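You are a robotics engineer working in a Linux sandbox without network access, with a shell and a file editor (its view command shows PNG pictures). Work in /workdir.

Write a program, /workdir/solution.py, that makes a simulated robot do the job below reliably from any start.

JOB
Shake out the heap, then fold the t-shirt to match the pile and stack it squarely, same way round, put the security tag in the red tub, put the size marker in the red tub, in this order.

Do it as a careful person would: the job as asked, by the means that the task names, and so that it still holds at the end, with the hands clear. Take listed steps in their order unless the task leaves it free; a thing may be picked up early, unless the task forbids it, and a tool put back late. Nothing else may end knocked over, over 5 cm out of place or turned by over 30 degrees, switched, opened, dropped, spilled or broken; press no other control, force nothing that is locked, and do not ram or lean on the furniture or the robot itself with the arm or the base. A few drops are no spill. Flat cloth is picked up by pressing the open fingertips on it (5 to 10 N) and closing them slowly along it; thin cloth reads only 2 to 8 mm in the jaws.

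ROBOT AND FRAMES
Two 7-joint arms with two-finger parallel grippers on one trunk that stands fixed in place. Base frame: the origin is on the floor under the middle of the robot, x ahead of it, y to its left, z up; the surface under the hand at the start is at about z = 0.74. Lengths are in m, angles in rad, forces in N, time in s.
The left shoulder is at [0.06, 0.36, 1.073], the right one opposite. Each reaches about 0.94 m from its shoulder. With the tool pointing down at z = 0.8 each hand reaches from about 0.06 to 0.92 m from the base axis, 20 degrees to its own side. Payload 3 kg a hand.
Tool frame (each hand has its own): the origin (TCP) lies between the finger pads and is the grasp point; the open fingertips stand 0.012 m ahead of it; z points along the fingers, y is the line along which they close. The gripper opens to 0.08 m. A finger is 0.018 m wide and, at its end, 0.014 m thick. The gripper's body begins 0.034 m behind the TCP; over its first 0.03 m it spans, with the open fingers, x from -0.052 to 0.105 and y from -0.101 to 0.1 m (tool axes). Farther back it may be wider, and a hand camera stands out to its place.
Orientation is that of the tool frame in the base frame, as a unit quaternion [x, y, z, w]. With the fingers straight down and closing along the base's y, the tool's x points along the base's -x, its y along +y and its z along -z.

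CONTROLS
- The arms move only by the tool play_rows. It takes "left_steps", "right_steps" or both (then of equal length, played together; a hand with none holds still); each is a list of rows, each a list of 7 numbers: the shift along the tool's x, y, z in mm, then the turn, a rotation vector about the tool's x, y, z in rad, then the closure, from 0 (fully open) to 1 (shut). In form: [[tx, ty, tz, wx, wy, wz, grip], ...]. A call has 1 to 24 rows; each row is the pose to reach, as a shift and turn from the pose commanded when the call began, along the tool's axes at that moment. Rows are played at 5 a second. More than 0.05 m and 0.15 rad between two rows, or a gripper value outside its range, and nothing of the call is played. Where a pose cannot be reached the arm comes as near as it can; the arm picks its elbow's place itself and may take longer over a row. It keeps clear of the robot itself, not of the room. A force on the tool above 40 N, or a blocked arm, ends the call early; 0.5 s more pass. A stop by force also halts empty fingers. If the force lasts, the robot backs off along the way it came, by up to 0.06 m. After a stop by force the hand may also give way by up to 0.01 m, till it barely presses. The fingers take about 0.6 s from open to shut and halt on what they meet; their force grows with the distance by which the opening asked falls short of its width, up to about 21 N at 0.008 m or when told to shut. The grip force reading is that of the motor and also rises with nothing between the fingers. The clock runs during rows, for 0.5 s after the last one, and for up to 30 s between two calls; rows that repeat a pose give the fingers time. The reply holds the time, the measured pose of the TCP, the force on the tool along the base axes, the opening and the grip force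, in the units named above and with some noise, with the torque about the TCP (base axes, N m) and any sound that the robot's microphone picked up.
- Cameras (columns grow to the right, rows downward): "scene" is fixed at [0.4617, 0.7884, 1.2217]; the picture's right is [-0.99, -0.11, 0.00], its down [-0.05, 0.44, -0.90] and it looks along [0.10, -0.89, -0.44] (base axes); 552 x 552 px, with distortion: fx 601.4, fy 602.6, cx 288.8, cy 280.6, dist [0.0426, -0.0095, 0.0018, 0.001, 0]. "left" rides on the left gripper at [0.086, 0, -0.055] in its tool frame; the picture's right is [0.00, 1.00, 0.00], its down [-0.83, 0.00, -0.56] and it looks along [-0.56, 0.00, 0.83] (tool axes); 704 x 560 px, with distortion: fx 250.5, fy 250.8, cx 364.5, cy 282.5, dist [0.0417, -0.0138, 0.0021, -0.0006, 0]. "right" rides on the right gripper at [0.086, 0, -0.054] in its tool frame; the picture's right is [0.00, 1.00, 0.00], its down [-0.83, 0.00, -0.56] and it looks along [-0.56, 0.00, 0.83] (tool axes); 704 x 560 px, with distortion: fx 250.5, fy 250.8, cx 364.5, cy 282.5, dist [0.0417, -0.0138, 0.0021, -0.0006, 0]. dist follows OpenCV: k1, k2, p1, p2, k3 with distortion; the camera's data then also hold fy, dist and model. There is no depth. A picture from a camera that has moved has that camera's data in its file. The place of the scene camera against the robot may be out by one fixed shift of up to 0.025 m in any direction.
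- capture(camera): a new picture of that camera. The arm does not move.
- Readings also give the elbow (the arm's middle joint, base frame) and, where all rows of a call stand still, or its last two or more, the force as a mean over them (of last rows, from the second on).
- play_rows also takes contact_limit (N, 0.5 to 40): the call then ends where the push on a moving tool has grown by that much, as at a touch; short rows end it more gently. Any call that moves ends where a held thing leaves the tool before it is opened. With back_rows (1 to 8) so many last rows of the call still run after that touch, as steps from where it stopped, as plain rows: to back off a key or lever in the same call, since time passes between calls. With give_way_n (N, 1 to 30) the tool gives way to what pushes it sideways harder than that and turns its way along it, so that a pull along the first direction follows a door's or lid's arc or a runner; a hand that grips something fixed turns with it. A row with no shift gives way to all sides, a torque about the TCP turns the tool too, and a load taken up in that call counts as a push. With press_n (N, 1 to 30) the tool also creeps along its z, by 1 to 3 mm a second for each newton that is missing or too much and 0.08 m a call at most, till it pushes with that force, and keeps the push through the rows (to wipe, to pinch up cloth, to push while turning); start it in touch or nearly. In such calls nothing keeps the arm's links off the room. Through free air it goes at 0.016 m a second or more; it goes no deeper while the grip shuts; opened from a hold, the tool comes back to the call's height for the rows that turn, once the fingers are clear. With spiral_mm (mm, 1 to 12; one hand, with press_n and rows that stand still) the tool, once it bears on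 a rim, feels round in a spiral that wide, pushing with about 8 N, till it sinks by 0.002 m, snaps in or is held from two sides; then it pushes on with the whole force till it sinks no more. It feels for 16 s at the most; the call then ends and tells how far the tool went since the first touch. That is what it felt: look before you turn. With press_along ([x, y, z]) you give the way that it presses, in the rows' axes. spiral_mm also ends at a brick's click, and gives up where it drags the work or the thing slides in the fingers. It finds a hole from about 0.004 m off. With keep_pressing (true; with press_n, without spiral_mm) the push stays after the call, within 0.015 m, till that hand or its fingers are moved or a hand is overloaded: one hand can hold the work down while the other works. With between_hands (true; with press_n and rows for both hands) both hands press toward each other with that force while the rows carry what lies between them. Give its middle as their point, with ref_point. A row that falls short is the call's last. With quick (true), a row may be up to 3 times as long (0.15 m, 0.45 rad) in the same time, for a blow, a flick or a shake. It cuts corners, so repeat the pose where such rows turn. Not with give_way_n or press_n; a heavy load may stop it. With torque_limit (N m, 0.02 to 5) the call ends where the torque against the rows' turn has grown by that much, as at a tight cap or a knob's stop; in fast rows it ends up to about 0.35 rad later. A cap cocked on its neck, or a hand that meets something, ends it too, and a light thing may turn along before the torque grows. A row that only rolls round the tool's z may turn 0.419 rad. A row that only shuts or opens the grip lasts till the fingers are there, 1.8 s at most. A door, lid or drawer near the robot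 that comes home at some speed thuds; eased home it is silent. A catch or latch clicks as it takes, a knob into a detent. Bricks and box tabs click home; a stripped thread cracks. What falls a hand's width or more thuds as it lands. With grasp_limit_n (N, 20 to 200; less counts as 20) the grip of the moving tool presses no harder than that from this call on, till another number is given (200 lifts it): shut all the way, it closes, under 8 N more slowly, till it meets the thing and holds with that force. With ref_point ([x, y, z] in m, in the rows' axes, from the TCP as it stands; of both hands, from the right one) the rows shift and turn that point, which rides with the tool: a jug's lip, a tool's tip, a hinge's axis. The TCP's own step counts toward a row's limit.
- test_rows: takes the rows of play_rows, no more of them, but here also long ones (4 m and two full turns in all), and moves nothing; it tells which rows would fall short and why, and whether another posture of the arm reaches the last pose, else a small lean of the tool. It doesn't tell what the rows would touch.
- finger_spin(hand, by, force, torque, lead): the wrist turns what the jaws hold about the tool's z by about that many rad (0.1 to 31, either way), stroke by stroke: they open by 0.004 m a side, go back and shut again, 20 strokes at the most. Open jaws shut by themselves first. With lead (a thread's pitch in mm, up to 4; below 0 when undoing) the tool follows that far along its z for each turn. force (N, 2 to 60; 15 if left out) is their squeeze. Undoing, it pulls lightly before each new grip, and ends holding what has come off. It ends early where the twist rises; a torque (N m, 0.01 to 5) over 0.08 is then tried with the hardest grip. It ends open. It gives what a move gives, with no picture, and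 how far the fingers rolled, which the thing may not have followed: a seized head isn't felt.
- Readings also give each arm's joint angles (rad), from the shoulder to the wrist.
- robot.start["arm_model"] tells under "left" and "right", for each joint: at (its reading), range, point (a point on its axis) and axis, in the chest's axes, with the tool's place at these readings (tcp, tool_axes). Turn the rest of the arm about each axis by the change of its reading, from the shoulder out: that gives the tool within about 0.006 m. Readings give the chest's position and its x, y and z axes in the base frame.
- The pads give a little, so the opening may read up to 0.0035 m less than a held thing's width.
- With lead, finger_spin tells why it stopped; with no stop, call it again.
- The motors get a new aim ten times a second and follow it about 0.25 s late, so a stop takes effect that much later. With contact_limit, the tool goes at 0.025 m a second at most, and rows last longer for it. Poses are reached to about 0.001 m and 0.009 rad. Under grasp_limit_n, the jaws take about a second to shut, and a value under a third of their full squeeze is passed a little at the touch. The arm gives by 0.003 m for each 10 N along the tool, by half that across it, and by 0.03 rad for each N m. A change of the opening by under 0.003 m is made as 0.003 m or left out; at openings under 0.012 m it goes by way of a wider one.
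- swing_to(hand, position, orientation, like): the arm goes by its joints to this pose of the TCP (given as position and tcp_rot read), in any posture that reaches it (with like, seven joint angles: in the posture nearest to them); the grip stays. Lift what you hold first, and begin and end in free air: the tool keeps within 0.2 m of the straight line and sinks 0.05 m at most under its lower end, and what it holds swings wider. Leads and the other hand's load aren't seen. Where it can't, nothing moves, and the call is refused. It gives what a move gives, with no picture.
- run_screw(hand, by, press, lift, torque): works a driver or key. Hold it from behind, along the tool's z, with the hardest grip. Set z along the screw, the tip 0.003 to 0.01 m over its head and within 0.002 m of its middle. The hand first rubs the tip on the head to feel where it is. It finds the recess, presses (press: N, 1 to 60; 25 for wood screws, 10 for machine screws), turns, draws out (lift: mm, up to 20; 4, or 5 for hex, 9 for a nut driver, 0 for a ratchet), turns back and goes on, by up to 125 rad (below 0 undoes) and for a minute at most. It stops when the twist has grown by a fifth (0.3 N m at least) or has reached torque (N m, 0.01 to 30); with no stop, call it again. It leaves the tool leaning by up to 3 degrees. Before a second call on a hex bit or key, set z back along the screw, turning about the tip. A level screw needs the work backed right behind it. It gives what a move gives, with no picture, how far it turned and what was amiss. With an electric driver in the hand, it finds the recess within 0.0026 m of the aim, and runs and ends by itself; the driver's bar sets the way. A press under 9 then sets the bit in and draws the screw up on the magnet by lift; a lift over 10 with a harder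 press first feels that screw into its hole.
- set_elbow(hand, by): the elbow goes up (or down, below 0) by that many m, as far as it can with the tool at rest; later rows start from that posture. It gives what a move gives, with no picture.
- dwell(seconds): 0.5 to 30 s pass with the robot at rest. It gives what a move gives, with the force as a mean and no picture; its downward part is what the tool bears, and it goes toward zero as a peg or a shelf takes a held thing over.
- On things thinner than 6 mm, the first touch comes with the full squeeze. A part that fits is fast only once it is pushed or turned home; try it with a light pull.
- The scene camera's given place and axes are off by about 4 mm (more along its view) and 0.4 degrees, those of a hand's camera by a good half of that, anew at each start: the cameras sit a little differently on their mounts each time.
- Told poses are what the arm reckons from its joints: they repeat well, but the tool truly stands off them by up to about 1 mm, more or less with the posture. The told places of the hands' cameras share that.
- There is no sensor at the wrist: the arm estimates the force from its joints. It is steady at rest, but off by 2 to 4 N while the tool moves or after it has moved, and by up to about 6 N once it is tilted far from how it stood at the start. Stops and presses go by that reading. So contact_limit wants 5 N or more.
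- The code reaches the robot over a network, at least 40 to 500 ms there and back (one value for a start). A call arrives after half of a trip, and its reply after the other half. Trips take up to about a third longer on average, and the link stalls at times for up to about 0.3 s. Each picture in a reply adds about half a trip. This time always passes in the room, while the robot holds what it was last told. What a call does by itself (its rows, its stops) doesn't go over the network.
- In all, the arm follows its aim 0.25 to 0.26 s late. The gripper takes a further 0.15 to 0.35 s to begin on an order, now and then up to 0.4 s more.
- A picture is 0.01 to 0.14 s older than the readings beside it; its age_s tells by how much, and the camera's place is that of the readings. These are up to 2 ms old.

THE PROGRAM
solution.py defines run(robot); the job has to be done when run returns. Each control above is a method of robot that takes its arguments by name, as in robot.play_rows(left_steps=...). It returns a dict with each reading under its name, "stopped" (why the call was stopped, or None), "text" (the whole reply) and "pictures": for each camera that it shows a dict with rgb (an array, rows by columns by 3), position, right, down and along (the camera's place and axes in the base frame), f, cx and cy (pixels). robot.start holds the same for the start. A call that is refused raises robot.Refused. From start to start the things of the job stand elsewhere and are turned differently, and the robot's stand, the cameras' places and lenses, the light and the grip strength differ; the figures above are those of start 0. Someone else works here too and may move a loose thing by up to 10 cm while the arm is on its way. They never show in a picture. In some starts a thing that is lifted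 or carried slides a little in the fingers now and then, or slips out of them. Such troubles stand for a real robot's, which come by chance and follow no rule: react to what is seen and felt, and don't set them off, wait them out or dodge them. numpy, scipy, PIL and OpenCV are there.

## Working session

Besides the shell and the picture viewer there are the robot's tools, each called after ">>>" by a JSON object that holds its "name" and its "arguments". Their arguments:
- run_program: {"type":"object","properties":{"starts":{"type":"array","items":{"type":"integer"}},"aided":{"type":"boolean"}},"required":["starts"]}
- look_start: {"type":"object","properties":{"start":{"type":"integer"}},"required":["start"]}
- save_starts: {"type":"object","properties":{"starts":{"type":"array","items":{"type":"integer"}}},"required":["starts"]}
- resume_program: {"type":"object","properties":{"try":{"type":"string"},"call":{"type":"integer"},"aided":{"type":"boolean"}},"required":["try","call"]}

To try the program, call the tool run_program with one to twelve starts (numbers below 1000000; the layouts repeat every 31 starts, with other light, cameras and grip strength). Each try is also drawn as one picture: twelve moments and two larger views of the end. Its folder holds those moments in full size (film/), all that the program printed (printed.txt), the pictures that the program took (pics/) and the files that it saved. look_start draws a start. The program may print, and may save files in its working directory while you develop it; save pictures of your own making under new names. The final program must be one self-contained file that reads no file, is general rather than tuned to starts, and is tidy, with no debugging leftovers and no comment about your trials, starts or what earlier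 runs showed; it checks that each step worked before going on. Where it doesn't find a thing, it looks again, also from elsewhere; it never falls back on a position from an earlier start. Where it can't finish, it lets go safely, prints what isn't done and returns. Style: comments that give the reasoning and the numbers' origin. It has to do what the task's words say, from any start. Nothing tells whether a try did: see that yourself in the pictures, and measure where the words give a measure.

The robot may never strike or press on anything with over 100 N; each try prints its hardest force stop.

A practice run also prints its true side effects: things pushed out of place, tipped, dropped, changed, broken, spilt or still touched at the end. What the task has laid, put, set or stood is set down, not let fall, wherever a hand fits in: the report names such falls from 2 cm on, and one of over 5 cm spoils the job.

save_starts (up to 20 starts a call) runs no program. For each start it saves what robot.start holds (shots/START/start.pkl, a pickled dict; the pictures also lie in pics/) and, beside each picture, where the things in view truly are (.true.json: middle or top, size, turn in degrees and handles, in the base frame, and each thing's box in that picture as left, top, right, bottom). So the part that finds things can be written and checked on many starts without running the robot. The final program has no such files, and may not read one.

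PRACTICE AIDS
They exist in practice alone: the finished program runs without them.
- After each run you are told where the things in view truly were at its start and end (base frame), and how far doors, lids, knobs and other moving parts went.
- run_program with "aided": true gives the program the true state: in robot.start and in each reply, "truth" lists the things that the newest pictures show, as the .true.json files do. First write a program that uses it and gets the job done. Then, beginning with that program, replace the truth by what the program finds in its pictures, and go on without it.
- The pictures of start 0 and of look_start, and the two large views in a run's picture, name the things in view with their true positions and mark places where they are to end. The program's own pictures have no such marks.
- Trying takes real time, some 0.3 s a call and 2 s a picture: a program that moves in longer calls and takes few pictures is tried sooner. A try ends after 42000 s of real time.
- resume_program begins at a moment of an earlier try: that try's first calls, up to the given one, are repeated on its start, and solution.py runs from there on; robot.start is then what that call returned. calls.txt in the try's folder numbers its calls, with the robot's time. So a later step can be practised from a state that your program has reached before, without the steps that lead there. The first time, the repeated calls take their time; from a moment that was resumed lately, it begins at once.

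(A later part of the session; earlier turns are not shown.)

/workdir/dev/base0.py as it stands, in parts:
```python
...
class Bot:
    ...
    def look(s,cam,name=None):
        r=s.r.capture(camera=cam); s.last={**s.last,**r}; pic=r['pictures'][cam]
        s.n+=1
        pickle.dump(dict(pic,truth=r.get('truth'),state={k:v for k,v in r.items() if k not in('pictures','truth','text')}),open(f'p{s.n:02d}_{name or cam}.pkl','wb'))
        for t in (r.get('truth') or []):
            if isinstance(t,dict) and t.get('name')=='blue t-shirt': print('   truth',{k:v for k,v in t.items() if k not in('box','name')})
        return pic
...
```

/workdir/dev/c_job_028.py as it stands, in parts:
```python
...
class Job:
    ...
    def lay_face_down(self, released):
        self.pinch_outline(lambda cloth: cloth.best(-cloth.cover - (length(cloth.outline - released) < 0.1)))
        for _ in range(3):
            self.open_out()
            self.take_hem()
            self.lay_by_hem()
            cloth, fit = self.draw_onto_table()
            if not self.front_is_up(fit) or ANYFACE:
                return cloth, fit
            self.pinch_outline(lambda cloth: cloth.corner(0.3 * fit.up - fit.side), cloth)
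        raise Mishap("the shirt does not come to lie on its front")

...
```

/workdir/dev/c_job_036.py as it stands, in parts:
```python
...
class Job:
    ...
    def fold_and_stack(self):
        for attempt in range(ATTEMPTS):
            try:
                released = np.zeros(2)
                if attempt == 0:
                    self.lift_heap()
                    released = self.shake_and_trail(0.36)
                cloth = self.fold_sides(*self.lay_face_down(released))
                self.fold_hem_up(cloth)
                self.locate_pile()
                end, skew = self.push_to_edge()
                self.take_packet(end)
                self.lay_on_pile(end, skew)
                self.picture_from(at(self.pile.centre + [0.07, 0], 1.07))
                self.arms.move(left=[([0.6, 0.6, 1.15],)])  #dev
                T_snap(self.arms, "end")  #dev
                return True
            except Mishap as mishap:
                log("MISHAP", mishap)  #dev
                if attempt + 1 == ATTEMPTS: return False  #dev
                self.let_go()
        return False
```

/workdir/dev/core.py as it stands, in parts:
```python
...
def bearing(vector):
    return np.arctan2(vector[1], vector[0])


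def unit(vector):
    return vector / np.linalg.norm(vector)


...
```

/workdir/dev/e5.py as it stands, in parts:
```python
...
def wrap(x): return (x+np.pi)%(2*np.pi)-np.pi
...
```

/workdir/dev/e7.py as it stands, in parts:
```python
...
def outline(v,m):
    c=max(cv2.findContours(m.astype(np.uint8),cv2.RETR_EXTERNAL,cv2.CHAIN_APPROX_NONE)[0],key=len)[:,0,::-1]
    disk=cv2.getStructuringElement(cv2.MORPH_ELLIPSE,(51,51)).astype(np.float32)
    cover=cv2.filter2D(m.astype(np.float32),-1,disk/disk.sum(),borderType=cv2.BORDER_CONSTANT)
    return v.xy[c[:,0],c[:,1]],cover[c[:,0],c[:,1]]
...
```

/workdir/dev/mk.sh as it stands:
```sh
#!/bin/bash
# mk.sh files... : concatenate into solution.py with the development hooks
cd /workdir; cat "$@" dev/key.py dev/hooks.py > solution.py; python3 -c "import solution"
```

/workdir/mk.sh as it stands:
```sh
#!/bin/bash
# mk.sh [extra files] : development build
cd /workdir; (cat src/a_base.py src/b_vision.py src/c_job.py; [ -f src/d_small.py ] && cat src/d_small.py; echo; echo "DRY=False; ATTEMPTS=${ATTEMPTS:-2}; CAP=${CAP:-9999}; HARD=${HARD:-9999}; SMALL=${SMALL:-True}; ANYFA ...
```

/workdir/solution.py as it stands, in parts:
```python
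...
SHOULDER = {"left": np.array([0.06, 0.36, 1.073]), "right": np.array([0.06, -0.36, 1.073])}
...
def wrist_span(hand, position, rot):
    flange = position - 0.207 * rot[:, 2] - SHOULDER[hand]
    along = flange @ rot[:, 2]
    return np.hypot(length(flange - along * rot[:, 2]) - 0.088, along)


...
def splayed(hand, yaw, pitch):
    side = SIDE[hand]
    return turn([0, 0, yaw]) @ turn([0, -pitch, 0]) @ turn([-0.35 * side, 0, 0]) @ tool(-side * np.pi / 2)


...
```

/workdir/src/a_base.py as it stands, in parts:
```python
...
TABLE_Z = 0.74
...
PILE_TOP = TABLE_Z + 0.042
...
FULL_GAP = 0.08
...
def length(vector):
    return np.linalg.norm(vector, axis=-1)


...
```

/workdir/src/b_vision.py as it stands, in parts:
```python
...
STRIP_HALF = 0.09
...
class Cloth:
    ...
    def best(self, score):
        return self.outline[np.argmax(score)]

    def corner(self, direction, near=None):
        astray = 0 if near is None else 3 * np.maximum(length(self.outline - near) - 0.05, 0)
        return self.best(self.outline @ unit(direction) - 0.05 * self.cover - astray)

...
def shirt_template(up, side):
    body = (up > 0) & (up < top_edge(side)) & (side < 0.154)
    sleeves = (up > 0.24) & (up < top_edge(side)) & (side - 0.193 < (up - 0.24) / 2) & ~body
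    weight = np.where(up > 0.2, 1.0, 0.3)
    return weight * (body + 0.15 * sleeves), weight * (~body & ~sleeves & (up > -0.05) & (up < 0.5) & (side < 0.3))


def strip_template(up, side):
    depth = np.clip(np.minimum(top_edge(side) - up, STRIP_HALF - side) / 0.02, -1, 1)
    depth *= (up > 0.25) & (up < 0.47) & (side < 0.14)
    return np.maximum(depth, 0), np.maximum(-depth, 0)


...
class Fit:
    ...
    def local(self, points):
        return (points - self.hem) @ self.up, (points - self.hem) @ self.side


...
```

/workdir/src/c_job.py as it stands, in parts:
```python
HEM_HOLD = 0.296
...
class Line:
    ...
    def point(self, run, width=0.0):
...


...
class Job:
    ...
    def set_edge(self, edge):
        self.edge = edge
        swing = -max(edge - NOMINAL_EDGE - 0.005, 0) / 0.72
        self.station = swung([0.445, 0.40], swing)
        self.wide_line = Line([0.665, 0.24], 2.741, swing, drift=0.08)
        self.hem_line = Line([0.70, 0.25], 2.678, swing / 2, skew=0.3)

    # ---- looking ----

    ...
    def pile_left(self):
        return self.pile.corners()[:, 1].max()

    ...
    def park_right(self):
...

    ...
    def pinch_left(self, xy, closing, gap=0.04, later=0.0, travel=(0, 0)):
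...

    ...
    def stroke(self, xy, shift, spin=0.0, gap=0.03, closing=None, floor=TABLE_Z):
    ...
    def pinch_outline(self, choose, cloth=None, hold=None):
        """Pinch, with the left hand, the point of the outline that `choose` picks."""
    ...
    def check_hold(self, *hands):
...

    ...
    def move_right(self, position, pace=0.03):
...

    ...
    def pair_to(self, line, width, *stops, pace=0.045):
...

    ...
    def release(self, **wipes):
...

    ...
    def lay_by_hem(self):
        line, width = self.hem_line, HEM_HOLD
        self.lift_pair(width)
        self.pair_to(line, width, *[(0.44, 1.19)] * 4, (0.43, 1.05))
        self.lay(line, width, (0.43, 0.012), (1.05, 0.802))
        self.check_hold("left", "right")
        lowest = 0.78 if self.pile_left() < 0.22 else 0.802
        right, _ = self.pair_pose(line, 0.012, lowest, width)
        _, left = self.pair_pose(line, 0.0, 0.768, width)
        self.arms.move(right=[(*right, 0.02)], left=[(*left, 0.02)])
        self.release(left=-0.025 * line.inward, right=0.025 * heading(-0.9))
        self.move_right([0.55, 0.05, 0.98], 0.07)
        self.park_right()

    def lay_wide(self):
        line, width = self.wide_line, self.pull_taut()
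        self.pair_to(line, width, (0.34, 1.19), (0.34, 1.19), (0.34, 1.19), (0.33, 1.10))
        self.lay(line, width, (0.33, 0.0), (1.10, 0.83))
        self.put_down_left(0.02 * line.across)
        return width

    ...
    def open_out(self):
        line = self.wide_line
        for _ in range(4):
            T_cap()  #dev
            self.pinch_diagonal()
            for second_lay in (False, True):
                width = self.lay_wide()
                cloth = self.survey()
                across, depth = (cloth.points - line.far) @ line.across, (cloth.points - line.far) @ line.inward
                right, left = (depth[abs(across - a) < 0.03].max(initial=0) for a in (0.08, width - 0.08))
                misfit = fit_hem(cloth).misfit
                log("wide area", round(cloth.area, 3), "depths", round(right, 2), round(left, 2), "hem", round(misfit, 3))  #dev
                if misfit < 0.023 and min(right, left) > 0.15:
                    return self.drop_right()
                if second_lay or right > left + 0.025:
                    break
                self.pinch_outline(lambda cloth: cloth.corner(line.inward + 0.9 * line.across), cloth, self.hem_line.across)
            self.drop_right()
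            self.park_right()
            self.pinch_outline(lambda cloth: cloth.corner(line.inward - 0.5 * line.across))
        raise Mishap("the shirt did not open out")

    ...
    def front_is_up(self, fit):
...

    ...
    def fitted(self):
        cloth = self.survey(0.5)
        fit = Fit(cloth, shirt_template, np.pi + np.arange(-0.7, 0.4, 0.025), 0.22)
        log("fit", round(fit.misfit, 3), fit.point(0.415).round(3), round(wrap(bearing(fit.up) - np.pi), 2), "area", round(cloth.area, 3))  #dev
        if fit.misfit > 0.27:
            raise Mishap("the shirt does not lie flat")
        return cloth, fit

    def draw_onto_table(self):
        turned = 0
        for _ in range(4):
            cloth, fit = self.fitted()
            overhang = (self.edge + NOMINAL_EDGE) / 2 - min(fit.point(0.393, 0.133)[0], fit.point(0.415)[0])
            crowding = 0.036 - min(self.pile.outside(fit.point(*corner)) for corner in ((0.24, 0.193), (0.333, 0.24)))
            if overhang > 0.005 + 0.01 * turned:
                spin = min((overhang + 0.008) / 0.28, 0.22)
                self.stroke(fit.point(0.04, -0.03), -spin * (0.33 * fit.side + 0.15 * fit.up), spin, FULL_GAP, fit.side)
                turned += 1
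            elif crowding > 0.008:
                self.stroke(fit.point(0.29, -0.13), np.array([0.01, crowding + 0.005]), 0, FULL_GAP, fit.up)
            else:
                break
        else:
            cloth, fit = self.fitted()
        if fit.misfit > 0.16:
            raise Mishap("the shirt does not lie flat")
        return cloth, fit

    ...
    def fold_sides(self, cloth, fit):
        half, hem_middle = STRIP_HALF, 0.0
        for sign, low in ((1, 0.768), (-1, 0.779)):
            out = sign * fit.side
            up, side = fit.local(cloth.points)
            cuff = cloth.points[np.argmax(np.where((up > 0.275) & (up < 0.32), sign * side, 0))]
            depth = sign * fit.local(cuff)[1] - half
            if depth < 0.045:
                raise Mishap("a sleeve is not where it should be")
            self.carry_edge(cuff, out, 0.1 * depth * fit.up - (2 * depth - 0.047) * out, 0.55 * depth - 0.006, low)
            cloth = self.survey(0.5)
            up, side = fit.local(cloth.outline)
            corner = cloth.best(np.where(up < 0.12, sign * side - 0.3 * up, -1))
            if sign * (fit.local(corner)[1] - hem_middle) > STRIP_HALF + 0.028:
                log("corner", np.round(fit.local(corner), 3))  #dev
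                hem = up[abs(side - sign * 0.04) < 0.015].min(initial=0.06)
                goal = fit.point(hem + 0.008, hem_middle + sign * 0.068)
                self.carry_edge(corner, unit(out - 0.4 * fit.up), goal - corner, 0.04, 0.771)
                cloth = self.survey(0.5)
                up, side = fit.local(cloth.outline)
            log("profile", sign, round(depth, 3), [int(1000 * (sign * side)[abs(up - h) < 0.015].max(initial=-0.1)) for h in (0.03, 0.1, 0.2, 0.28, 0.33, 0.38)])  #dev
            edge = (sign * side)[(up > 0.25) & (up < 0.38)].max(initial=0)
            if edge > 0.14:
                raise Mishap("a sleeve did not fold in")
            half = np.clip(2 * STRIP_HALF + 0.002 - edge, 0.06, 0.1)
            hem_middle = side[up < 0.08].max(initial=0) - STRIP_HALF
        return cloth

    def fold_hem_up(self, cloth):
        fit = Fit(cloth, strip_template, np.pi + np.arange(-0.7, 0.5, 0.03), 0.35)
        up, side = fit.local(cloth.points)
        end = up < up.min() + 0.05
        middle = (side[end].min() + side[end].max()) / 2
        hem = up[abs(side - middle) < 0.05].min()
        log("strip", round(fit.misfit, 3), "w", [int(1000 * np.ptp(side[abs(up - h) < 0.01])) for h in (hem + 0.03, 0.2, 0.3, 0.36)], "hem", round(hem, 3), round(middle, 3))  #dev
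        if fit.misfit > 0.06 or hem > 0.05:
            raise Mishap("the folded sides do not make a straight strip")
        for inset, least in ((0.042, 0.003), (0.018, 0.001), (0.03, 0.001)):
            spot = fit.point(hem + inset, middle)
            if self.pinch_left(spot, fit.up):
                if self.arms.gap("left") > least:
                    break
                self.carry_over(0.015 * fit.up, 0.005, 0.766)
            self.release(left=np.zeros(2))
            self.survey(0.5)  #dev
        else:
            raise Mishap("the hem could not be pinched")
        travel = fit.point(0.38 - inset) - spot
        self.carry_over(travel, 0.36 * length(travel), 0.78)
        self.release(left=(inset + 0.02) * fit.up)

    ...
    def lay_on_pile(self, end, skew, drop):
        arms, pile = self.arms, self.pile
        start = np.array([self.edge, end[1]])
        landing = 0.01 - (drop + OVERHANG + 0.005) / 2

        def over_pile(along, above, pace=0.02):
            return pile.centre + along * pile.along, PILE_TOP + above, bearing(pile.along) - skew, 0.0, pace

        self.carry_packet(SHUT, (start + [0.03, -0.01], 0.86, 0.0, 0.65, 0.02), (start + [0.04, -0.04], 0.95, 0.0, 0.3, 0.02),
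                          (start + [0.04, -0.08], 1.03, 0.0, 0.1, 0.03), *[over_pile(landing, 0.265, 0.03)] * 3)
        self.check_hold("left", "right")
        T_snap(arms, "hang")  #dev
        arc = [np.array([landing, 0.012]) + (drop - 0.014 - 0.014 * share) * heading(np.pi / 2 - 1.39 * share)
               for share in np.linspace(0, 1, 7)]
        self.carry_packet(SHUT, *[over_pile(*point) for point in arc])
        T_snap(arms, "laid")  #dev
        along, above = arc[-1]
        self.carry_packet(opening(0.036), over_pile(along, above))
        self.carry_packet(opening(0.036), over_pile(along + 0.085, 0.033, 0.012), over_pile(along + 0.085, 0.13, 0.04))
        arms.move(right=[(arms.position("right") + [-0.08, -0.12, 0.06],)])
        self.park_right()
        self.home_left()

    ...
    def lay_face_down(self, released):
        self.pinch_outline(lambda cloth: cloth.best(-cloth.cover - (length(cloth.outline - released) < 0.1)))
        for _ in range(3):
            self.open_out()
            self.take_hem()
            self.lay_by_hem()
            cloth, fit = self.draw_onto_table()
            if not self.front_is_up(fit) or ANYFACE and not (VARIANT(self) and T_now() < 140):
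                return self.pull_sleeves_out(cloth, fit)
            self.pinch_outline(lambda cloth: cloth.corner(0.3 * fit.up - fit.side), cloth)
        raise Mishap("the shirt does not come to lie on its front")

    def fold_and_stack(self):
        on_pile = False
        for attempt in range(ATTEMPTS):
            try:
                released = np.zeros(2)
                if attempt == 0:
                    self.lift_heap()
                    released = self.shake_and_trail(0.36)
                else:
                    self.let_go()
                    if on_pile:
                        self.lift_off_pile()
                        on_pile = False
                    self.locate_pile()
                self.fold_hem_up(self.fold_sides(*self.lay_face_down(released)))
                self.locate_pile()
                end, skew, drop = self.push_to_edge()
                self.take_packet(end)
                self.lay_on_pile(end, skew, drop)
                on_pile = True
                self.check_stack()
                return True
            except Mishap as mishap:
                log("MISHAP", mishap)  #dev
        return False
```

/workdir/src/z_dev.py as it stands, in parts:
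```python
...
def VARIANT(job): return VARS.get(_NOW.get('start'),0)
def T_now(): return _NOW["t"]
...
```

View /workdir/dev/o.png

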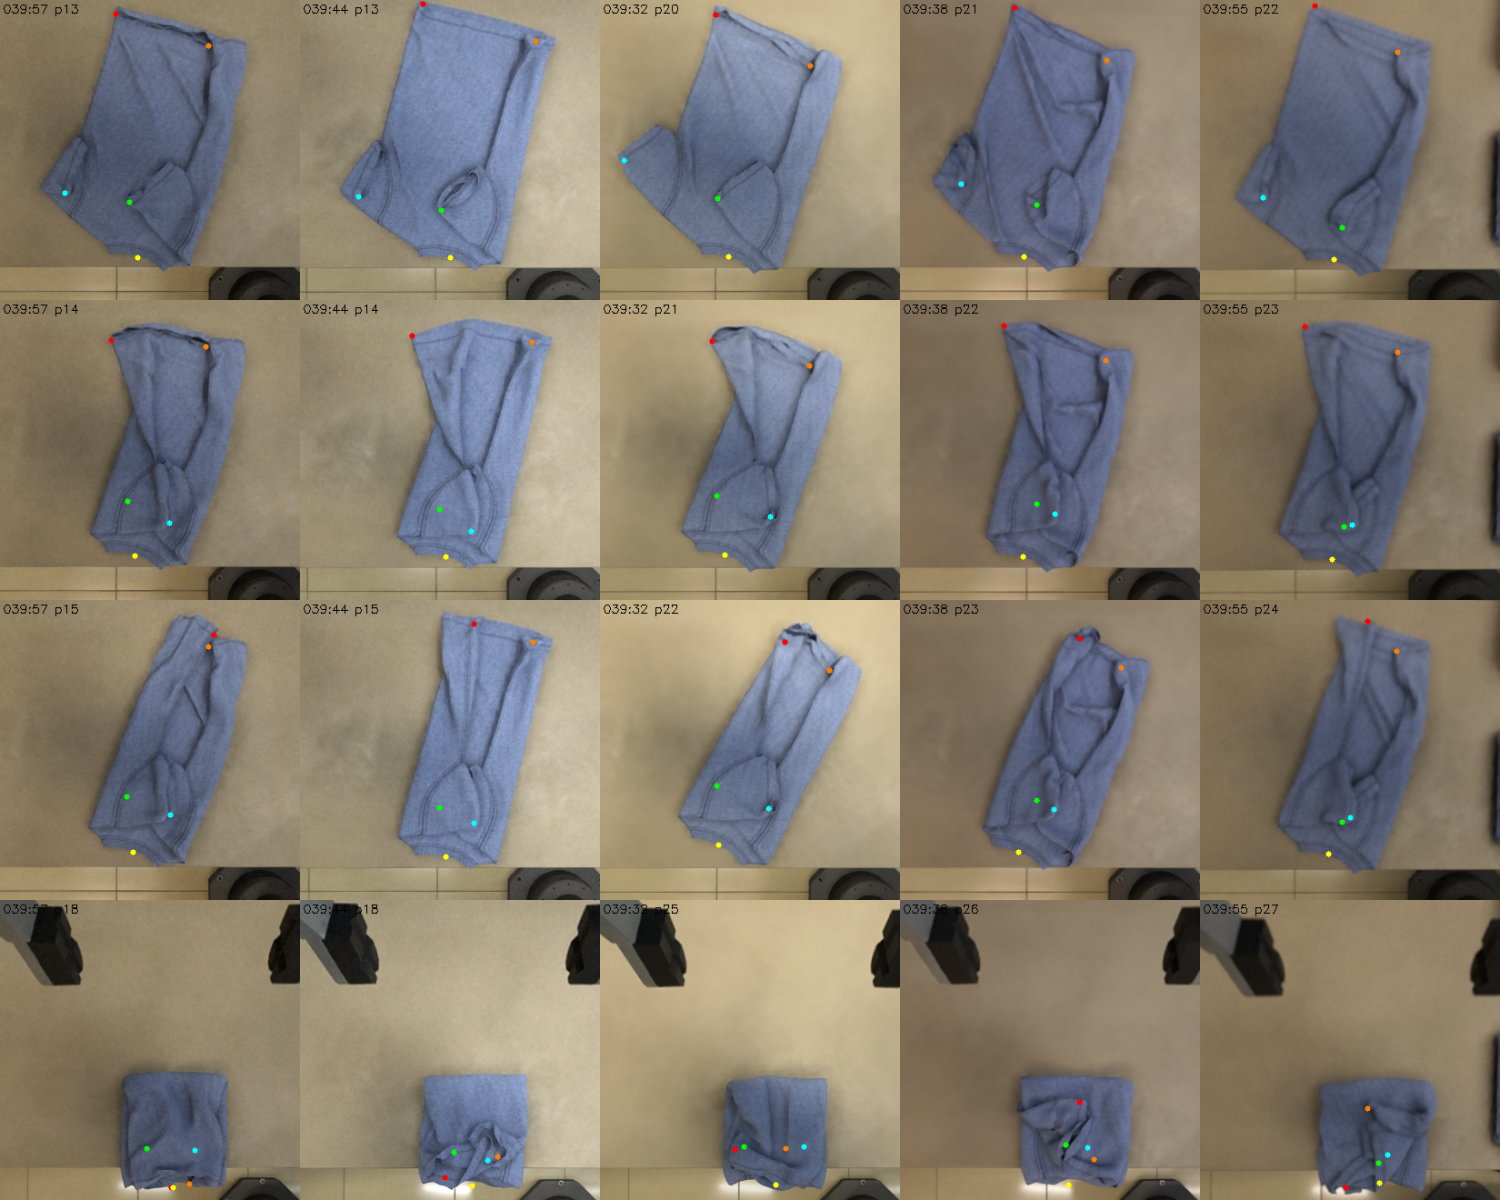

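```bash
cd /workdir && cp src/c_job.py dev/c_job_039.py && python3 - <<'E'
import re
s=open('src/c_job.py').read()
def rep(a,b):
    global s
    assert s.count(a)==1,(a,s.count(a))
    s=s.replace(a,b)
rep("if second_lay or right > left + 0.025:","if second_lay:")
rep("""            self.pinch_outline(lambda cloth: cloth.corner(line.inward - 0.5 * line.across))
""","""            self.pinch_outline(lambda cloth: cloth.best(cloth.outline @ unit(line.inward - 0.5 * line.across)
                                                        - 0.3 * cloth.cover - (length(cloth.outline - line.far) < 0.15)))
""")
rep("cloth.best(-cloth.cover - (length(cloth.outline - released) < 0.1))","cloth.best(0.5 * cloth.outline[:, 0] - cloth.cover - (length(cloth.outline - released) < 0.1))")
rep("""        lowest = 0.78 if self.pile_left() < 0.22 else 0.802
""","""        if VARIANT(self) == 1:
            return self.fold_in_half()
        lowest = 0.78 if self.pile_left() < 0.22 else 0.802
""")
rep("""    def lay_wide(self):
""","""    def fold_in_half(self):
        line, width = self.fold_line, HEM_HOLD
        stops = [(0.012 + 0.33 * (1 - np.cos(a)) / 2, np.interp(a, (0, np.pi), (0.802, 0.778)) + 0.12 * np.sin(a))
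                 for a in np.linspace(0, np.pi, 17)[1:]]
        self.pair_to(line, width, *stops[:10])
        self.arms.look("right"); self.arms.look("left")  #dev
        self.pair_to(line, width, *stops[10:])
        self.check_hold("left", "right")
        self.release(left=0.035 * line.inward, right=0.035 * line.inward)
        self.move_right([0.5, 0.15, 0.98], 0.07)
        self.park_right()

    def lay_wide(self):
""")
rep("""        self.hem_line = Line([0.70, 0.25], 2.678, swing / 2, skew=0.3)
""","""        self.hem_line = Line([0.70, 0.25], 2.678, swing / 2, skew=0.3)
        self.fold_line = Line([0.70, 0.25], 2.678, swing / 2, drift=-0.02)
""")
rep("fit = Fit(cloth, shirt_template, np.pi","fit = Fit(cloth, half_template if VARIANT(self) == 1 else shirt_template, np.pi")
rep("""            if overhang > 0.005 + 0.01 * turned:
""","""            if VARIANT(self) == 1:
                if overhang < 0 and crowding < 0.008:
                    break
                spin = np.clip(wrap(np.pi - bearing(fit.up)), 0, 0.25)
                self.stroke(fit.point(0.255, -0.03), np.array([max(overhang + 0.02 - 0.1 * spin, 0.005), max(crowding + 0.03, 0.02)]),
                            spin, FULL_GAP, fit.side, TABLE_Z + 0.004)
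            elif overhang > 0.005 + 0.01 * turned:
""")
rep("""0.55 * depth - 0.006, low)
""","""0.55 * depth - 0.006, low + 0.005 * (VARIANT(self) == 1))
""")
rep("""            if sign * (fit.local(corner)[1] - hem_middle) > STRIP_HALF + 0.028:
""","""            if VARIANT(self) != 1 and sign * (fit.local(corner)[1] - hem_middle) > STRIP_HALF + 0.028:
""")
rep("hem = up[abs(side - sign * 0.04) < 0.015].min(initial=0.06)","hem = up[abs(side - 0.02) < 0.02].min(initial=0.06)")
rep("hem_middle + sign * 0.068)","hem_middle + sign * (0.025 if VARIANT(self) == 2 else 0.068))")
rep("""        for inset, least in ((0.042, 0.003), (0.018, 0.001), (0.03, 0.001)):
            spot = fit.point(hem + inset, middle)
            if self.pinch_left(spot, fit.up):
""","""        hem = up[abs(side - middle) < 0.012].min()
        first = (0.026, 0.04, 0.003) if VARIANT(self) == 2 else (0.024, 0.024, 0.003)
        for inset, gap, least in (first, (0.018, 0.04, 0.001), (0.03, 0.04, 0.001)):
            spot = fit.point(hem + inset, middle)
            if self.pinch_left(spot, fit.up, gap):
""")
rep("travel = fit.point(0.38 - inset) - spot","travel = fit.point(0.375 - inset) - spot")
rep("if not self.front_is_up(fit) or ANYFACE and not (VARIANT(self) and T_now() < 140):","if not self.front_is_up(fit) or ANYFACE:")
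rep("""                self.fold_hem_up(self.fold_sides(*self.lay_face_down(released)))
""","""                cloth = self.fold_sides(*self.lay_face_down(released))
                if VARIANT(self) != 1:
                    self.fold_hem_up(cloth)
""")
rep("landing = 0.01 - (drop","landing = 0.016 - (drop")
rep("""def over_pile(along, above, pace=0.02):
            return pile.centre + along * pile.along, PILE_TOP + above, bearing(pile.along) - skew, 0.0, pace""",
"""def over_pile(along, above, pace=0.02, pitch=0.0):
            return pile.centre + along * pile.along, PILE_TOP + above, bearing(pile.along) - skew, pitch, pace""")
rep("over_pile(along + 0.085, 0.033, 0.012), over_pile(along + 0.085, 0.13, 0.04))","over_pile(along + 0.075, 0.035, 0.012, 0.15), over_pile(along + 0.075, 0.13, 0.04, 0.15))")
open('src/c_job.py','w').write(s)
s=open('src/b_vision.py').read()
rep("""def strip_template(up, side):""","""def half_template(up, side):
    cloth, table = shirt_template(up, side)
    return cloth * (up > 0.23), table * (up > 0.2)


def strip_template(up, side):""")
open('src/b_vision.py','w').write(s)
E
cat dev/kin.py | head -60; grep -n "fell short" -B4 runs/039_start58/log.txt | tail; tail -5 runs/039_start58/moves.txt | cut -c1-600
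```

```text
import numpy as np,pickle
from scipy.spatial.transform import Rotation as Rot
_d=pickle.load(open('/workdir/shots/0/start.pkl','rb')); M=_d['arm_model']; CH=np.array([0,0,1.073])
def rod(a,t):
    K=np.array([[0,-a[2],a[1]],[a[2],0,-a[0]],[-a[1],a[0],0]]); return np.eye(3)+np.sin(t)*K+(1-np.cos(t))*K@K
def fk(h,q):
    m=M[h]; R=np.eye(3); t=CH.copy(); P=[];A=[]
    for i in range(7):
        a=np.array(m['axis'][i]); a=a/np.linalg.norm(a); p=np.array(m['point'][i])
        P.append(R@p+t); A.append(R@a)
        Ri=rod(a,q[i]-m['at'][i]); t=t+R@(p-Ri@p); R=R@Ri
    return R@np.array(m['tcp'])+t, R@np.array(m['tool_axes']).T, np.array(P), np.array(A)
def ik(h,p,R,q0=None,it=80):
    m=M[h]; lo,hi=np.array(m['range']).T; q=np.array(m['at'] if q0 is None else q0,float)
    for _ in range(it):
        pp,RR,P,A=fk(h,q)
        e=np.r_[p-pp,0.3*Rot.from_matrix(R@RR.T).as_rotvec()]
        if np.linalg.norm(e)<3e-4: break
        J=np.vstack([np.cross(A,pp-P).T,0.3*A.T])
        free=np.ones(7,bool)
        for _ in range(3):
            Jf=J*free; dq=Jf.T@np.linalg.solve(Jf@Jf.T+1e-3*np.eye(6),e)
            b=((q<=lo+0.02)&(dq<0))|((q>=hi-0.02)&(dq>0))
            if not b.any(): break
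            free&=~b
        dq*=min(1,0.3/max(1e-9,np.abs(dq).max())); q=np.clip(q+dq,lo+0.02,hi-0.02)
    return q,np.linalg.norm(e)
85-[ 406.1s c185 r3422] picture 31 scene open 0.13 top 1.062
86-[ 406.1s c185 r3422] hang {'own_corners': [[0.563, 0.267, 0.827], [0.515, 0.325, 0.759], [0.46, 0.246, 0.958], [0.531, 0.18, 0.957]]}
87-[ 410.3s c187 r3465] picture 32 scene open 0.22 top 0.836
88-[ 410.3s c187 r3465] laid {'own_corners': [[0.581, 0.267, 0.792], [0.514, 0.325, 0.762], [0.56, 0.255, 0.817], [0.559, 0.219, 0.782]]}
89:[ 414.2s c189 r3492] MISHAP the left hand fell short
205 435.0 {'hand': 'left'} | l n0 [0.6593, 0.4014, 1.1199] gap 0.0559 F [0.6, 0.9, 0.7] q [-0.066, 0.305, 0.002, 1.496, -0.012, 1.588, -0.066]
206 436.5 {'quick': True} | l n2 [0.6456, 0.211, 1.0695] gap 0.0799 F [-1.4, 0.4, 0.0] q [0.131, 0.328, 0.119, 1.597, 0.019, 1.461, 0.246]
208 437.7 {'quick': True} | l n2 [0.6506, 0.0998, 1.0691] gap 0.0799 F [-0.6, 0.1, -1.3] q [0.255, 0.475, 0.173, 1.381, 0.017, 1.527, 0.415]
210 439.0 {'quick': True} | l n2 [0.6491, 0.2518, 1.0697] gap 0.0799 F [1.9, 0.5, -1.0] q [0.084, 0.311, 0.096, 1.621, 0.021, 1.454, 0.176]
212 440.6 {'quick': True} | l n4 [0.6491, -0.0506, 1.0695] gap 0.0799 F [1.1, 1.2, 0.0] q [0.422, 0.628, 0.229, 1.171, 0.003, 1.412, 0.595]
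```

```bash
cd /workdir && ATTEMPTS=1 ANYFACE=True CAP=110 HARD=320 SMALL=False VARS='[(0,1),(2,1),(7,1),(16,1),(20,1),(1,2),(3,2),(26,2),(14,2),(11,3),(13,3),(4,3)]' ./mk.sh && python3 - <<'E'
from solution import *
for pitch in (0,0.15,0.25):
  for z in (0.817,0.912):
    print(pitch,z,wrist_span('right',np.array([0.70,0.168,z]),splayed('right',0.1,pitch)))
print(wrist_span('right',np.array([0.625,0.16,0.815]),splayed('right',0.1,0)))
L=Line([0.70, 0.25], 2.678, 0, drift=-0.02)
for r in (0.012,0.1,0.2,0.342,0.38): print(L.point(r),L.point(r,0.296), length(L.point(r)-SHOULDER['right'][:2]))
E
grep -n "^18[6-9]" -A1 runs/039_start58/moves.txt | cut -c1-700
```

```text
0 0.817 0.709711900057555
0 0.912 0.7059440110974196
0.15 0.817 0.688963436390976
0.15 0.912 0.6832322906904564
0.25 0.817 0.6768764461009592
0.25 0.912 0.6694552417112797
0.6458099644249486
[0.68915926 0.2551513 ] [0.82151993 0.51990903] 0.879916190039142
[0.60966049 0.29292754] [0.74202117 0.55768526] 0.853487570174085
[0.51932099 0.33585508] [0.65168166 0.6006128 ] 0.8337805855759219
[0.39103889 0.39681219] [0.52339957 0.66156991] 0.8260456625093373
[0.35670988 0.41312465] [0.48907055 0.67788238] 0.8281053575954705
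156:186 410.3 {} | l n17 [0.6016, 0.2768, 0.8199] gap 0.0052 F [-1.1, 0.6, 1.7] q [-0.731, 0.602, 0.775, 2.281, -0.18, 0.361, -1.278] | r n17 [0.6241, 0.1586, 0.8202] gap 0.0041 F [-0.5, 2.6, 1.1] q [0.457, 0.96, 0.323, 1.361, 0.087, 0.698, -1.197]
157:188 411.7 {} | l n1 [0.601, 0.2756, 0.8201] gap 0.0363 F [-0.1, 0.5, 0.8] q [-0.73, 0.6, 0.775, 2.283, -0.18, 0.361, -1.276] | r n1 [0.6231, 0.1577, 0.8196] gap 0.0359 F [0.9, 1.0, 2.0] q [0.459, 0.953, 0.321, 1.377, 0.084, 0.682, -1.196]
158:189 414.2 {} | l n11 [0.6856, 0.2875, 0.8146] gap 0.0363 F [-0.1, -0.6, 0.1] q [-0.613, 0.764, 0.688, 1.962, -0.211, 0.513, -1.285] | r n11 [0.704, 0.1684, 0.8144] gap 0.0359 F [-0.8, 2.3, 1.2] q [0.539, 1.408, 0.291, 0.508, 0.044, 1.105, -1.211]
159-      ['right hand out of reach, approached as far as the arm can: row 8 (row 8: the arm is stretched; short by 0.004 m and 0.0 rad)']
```

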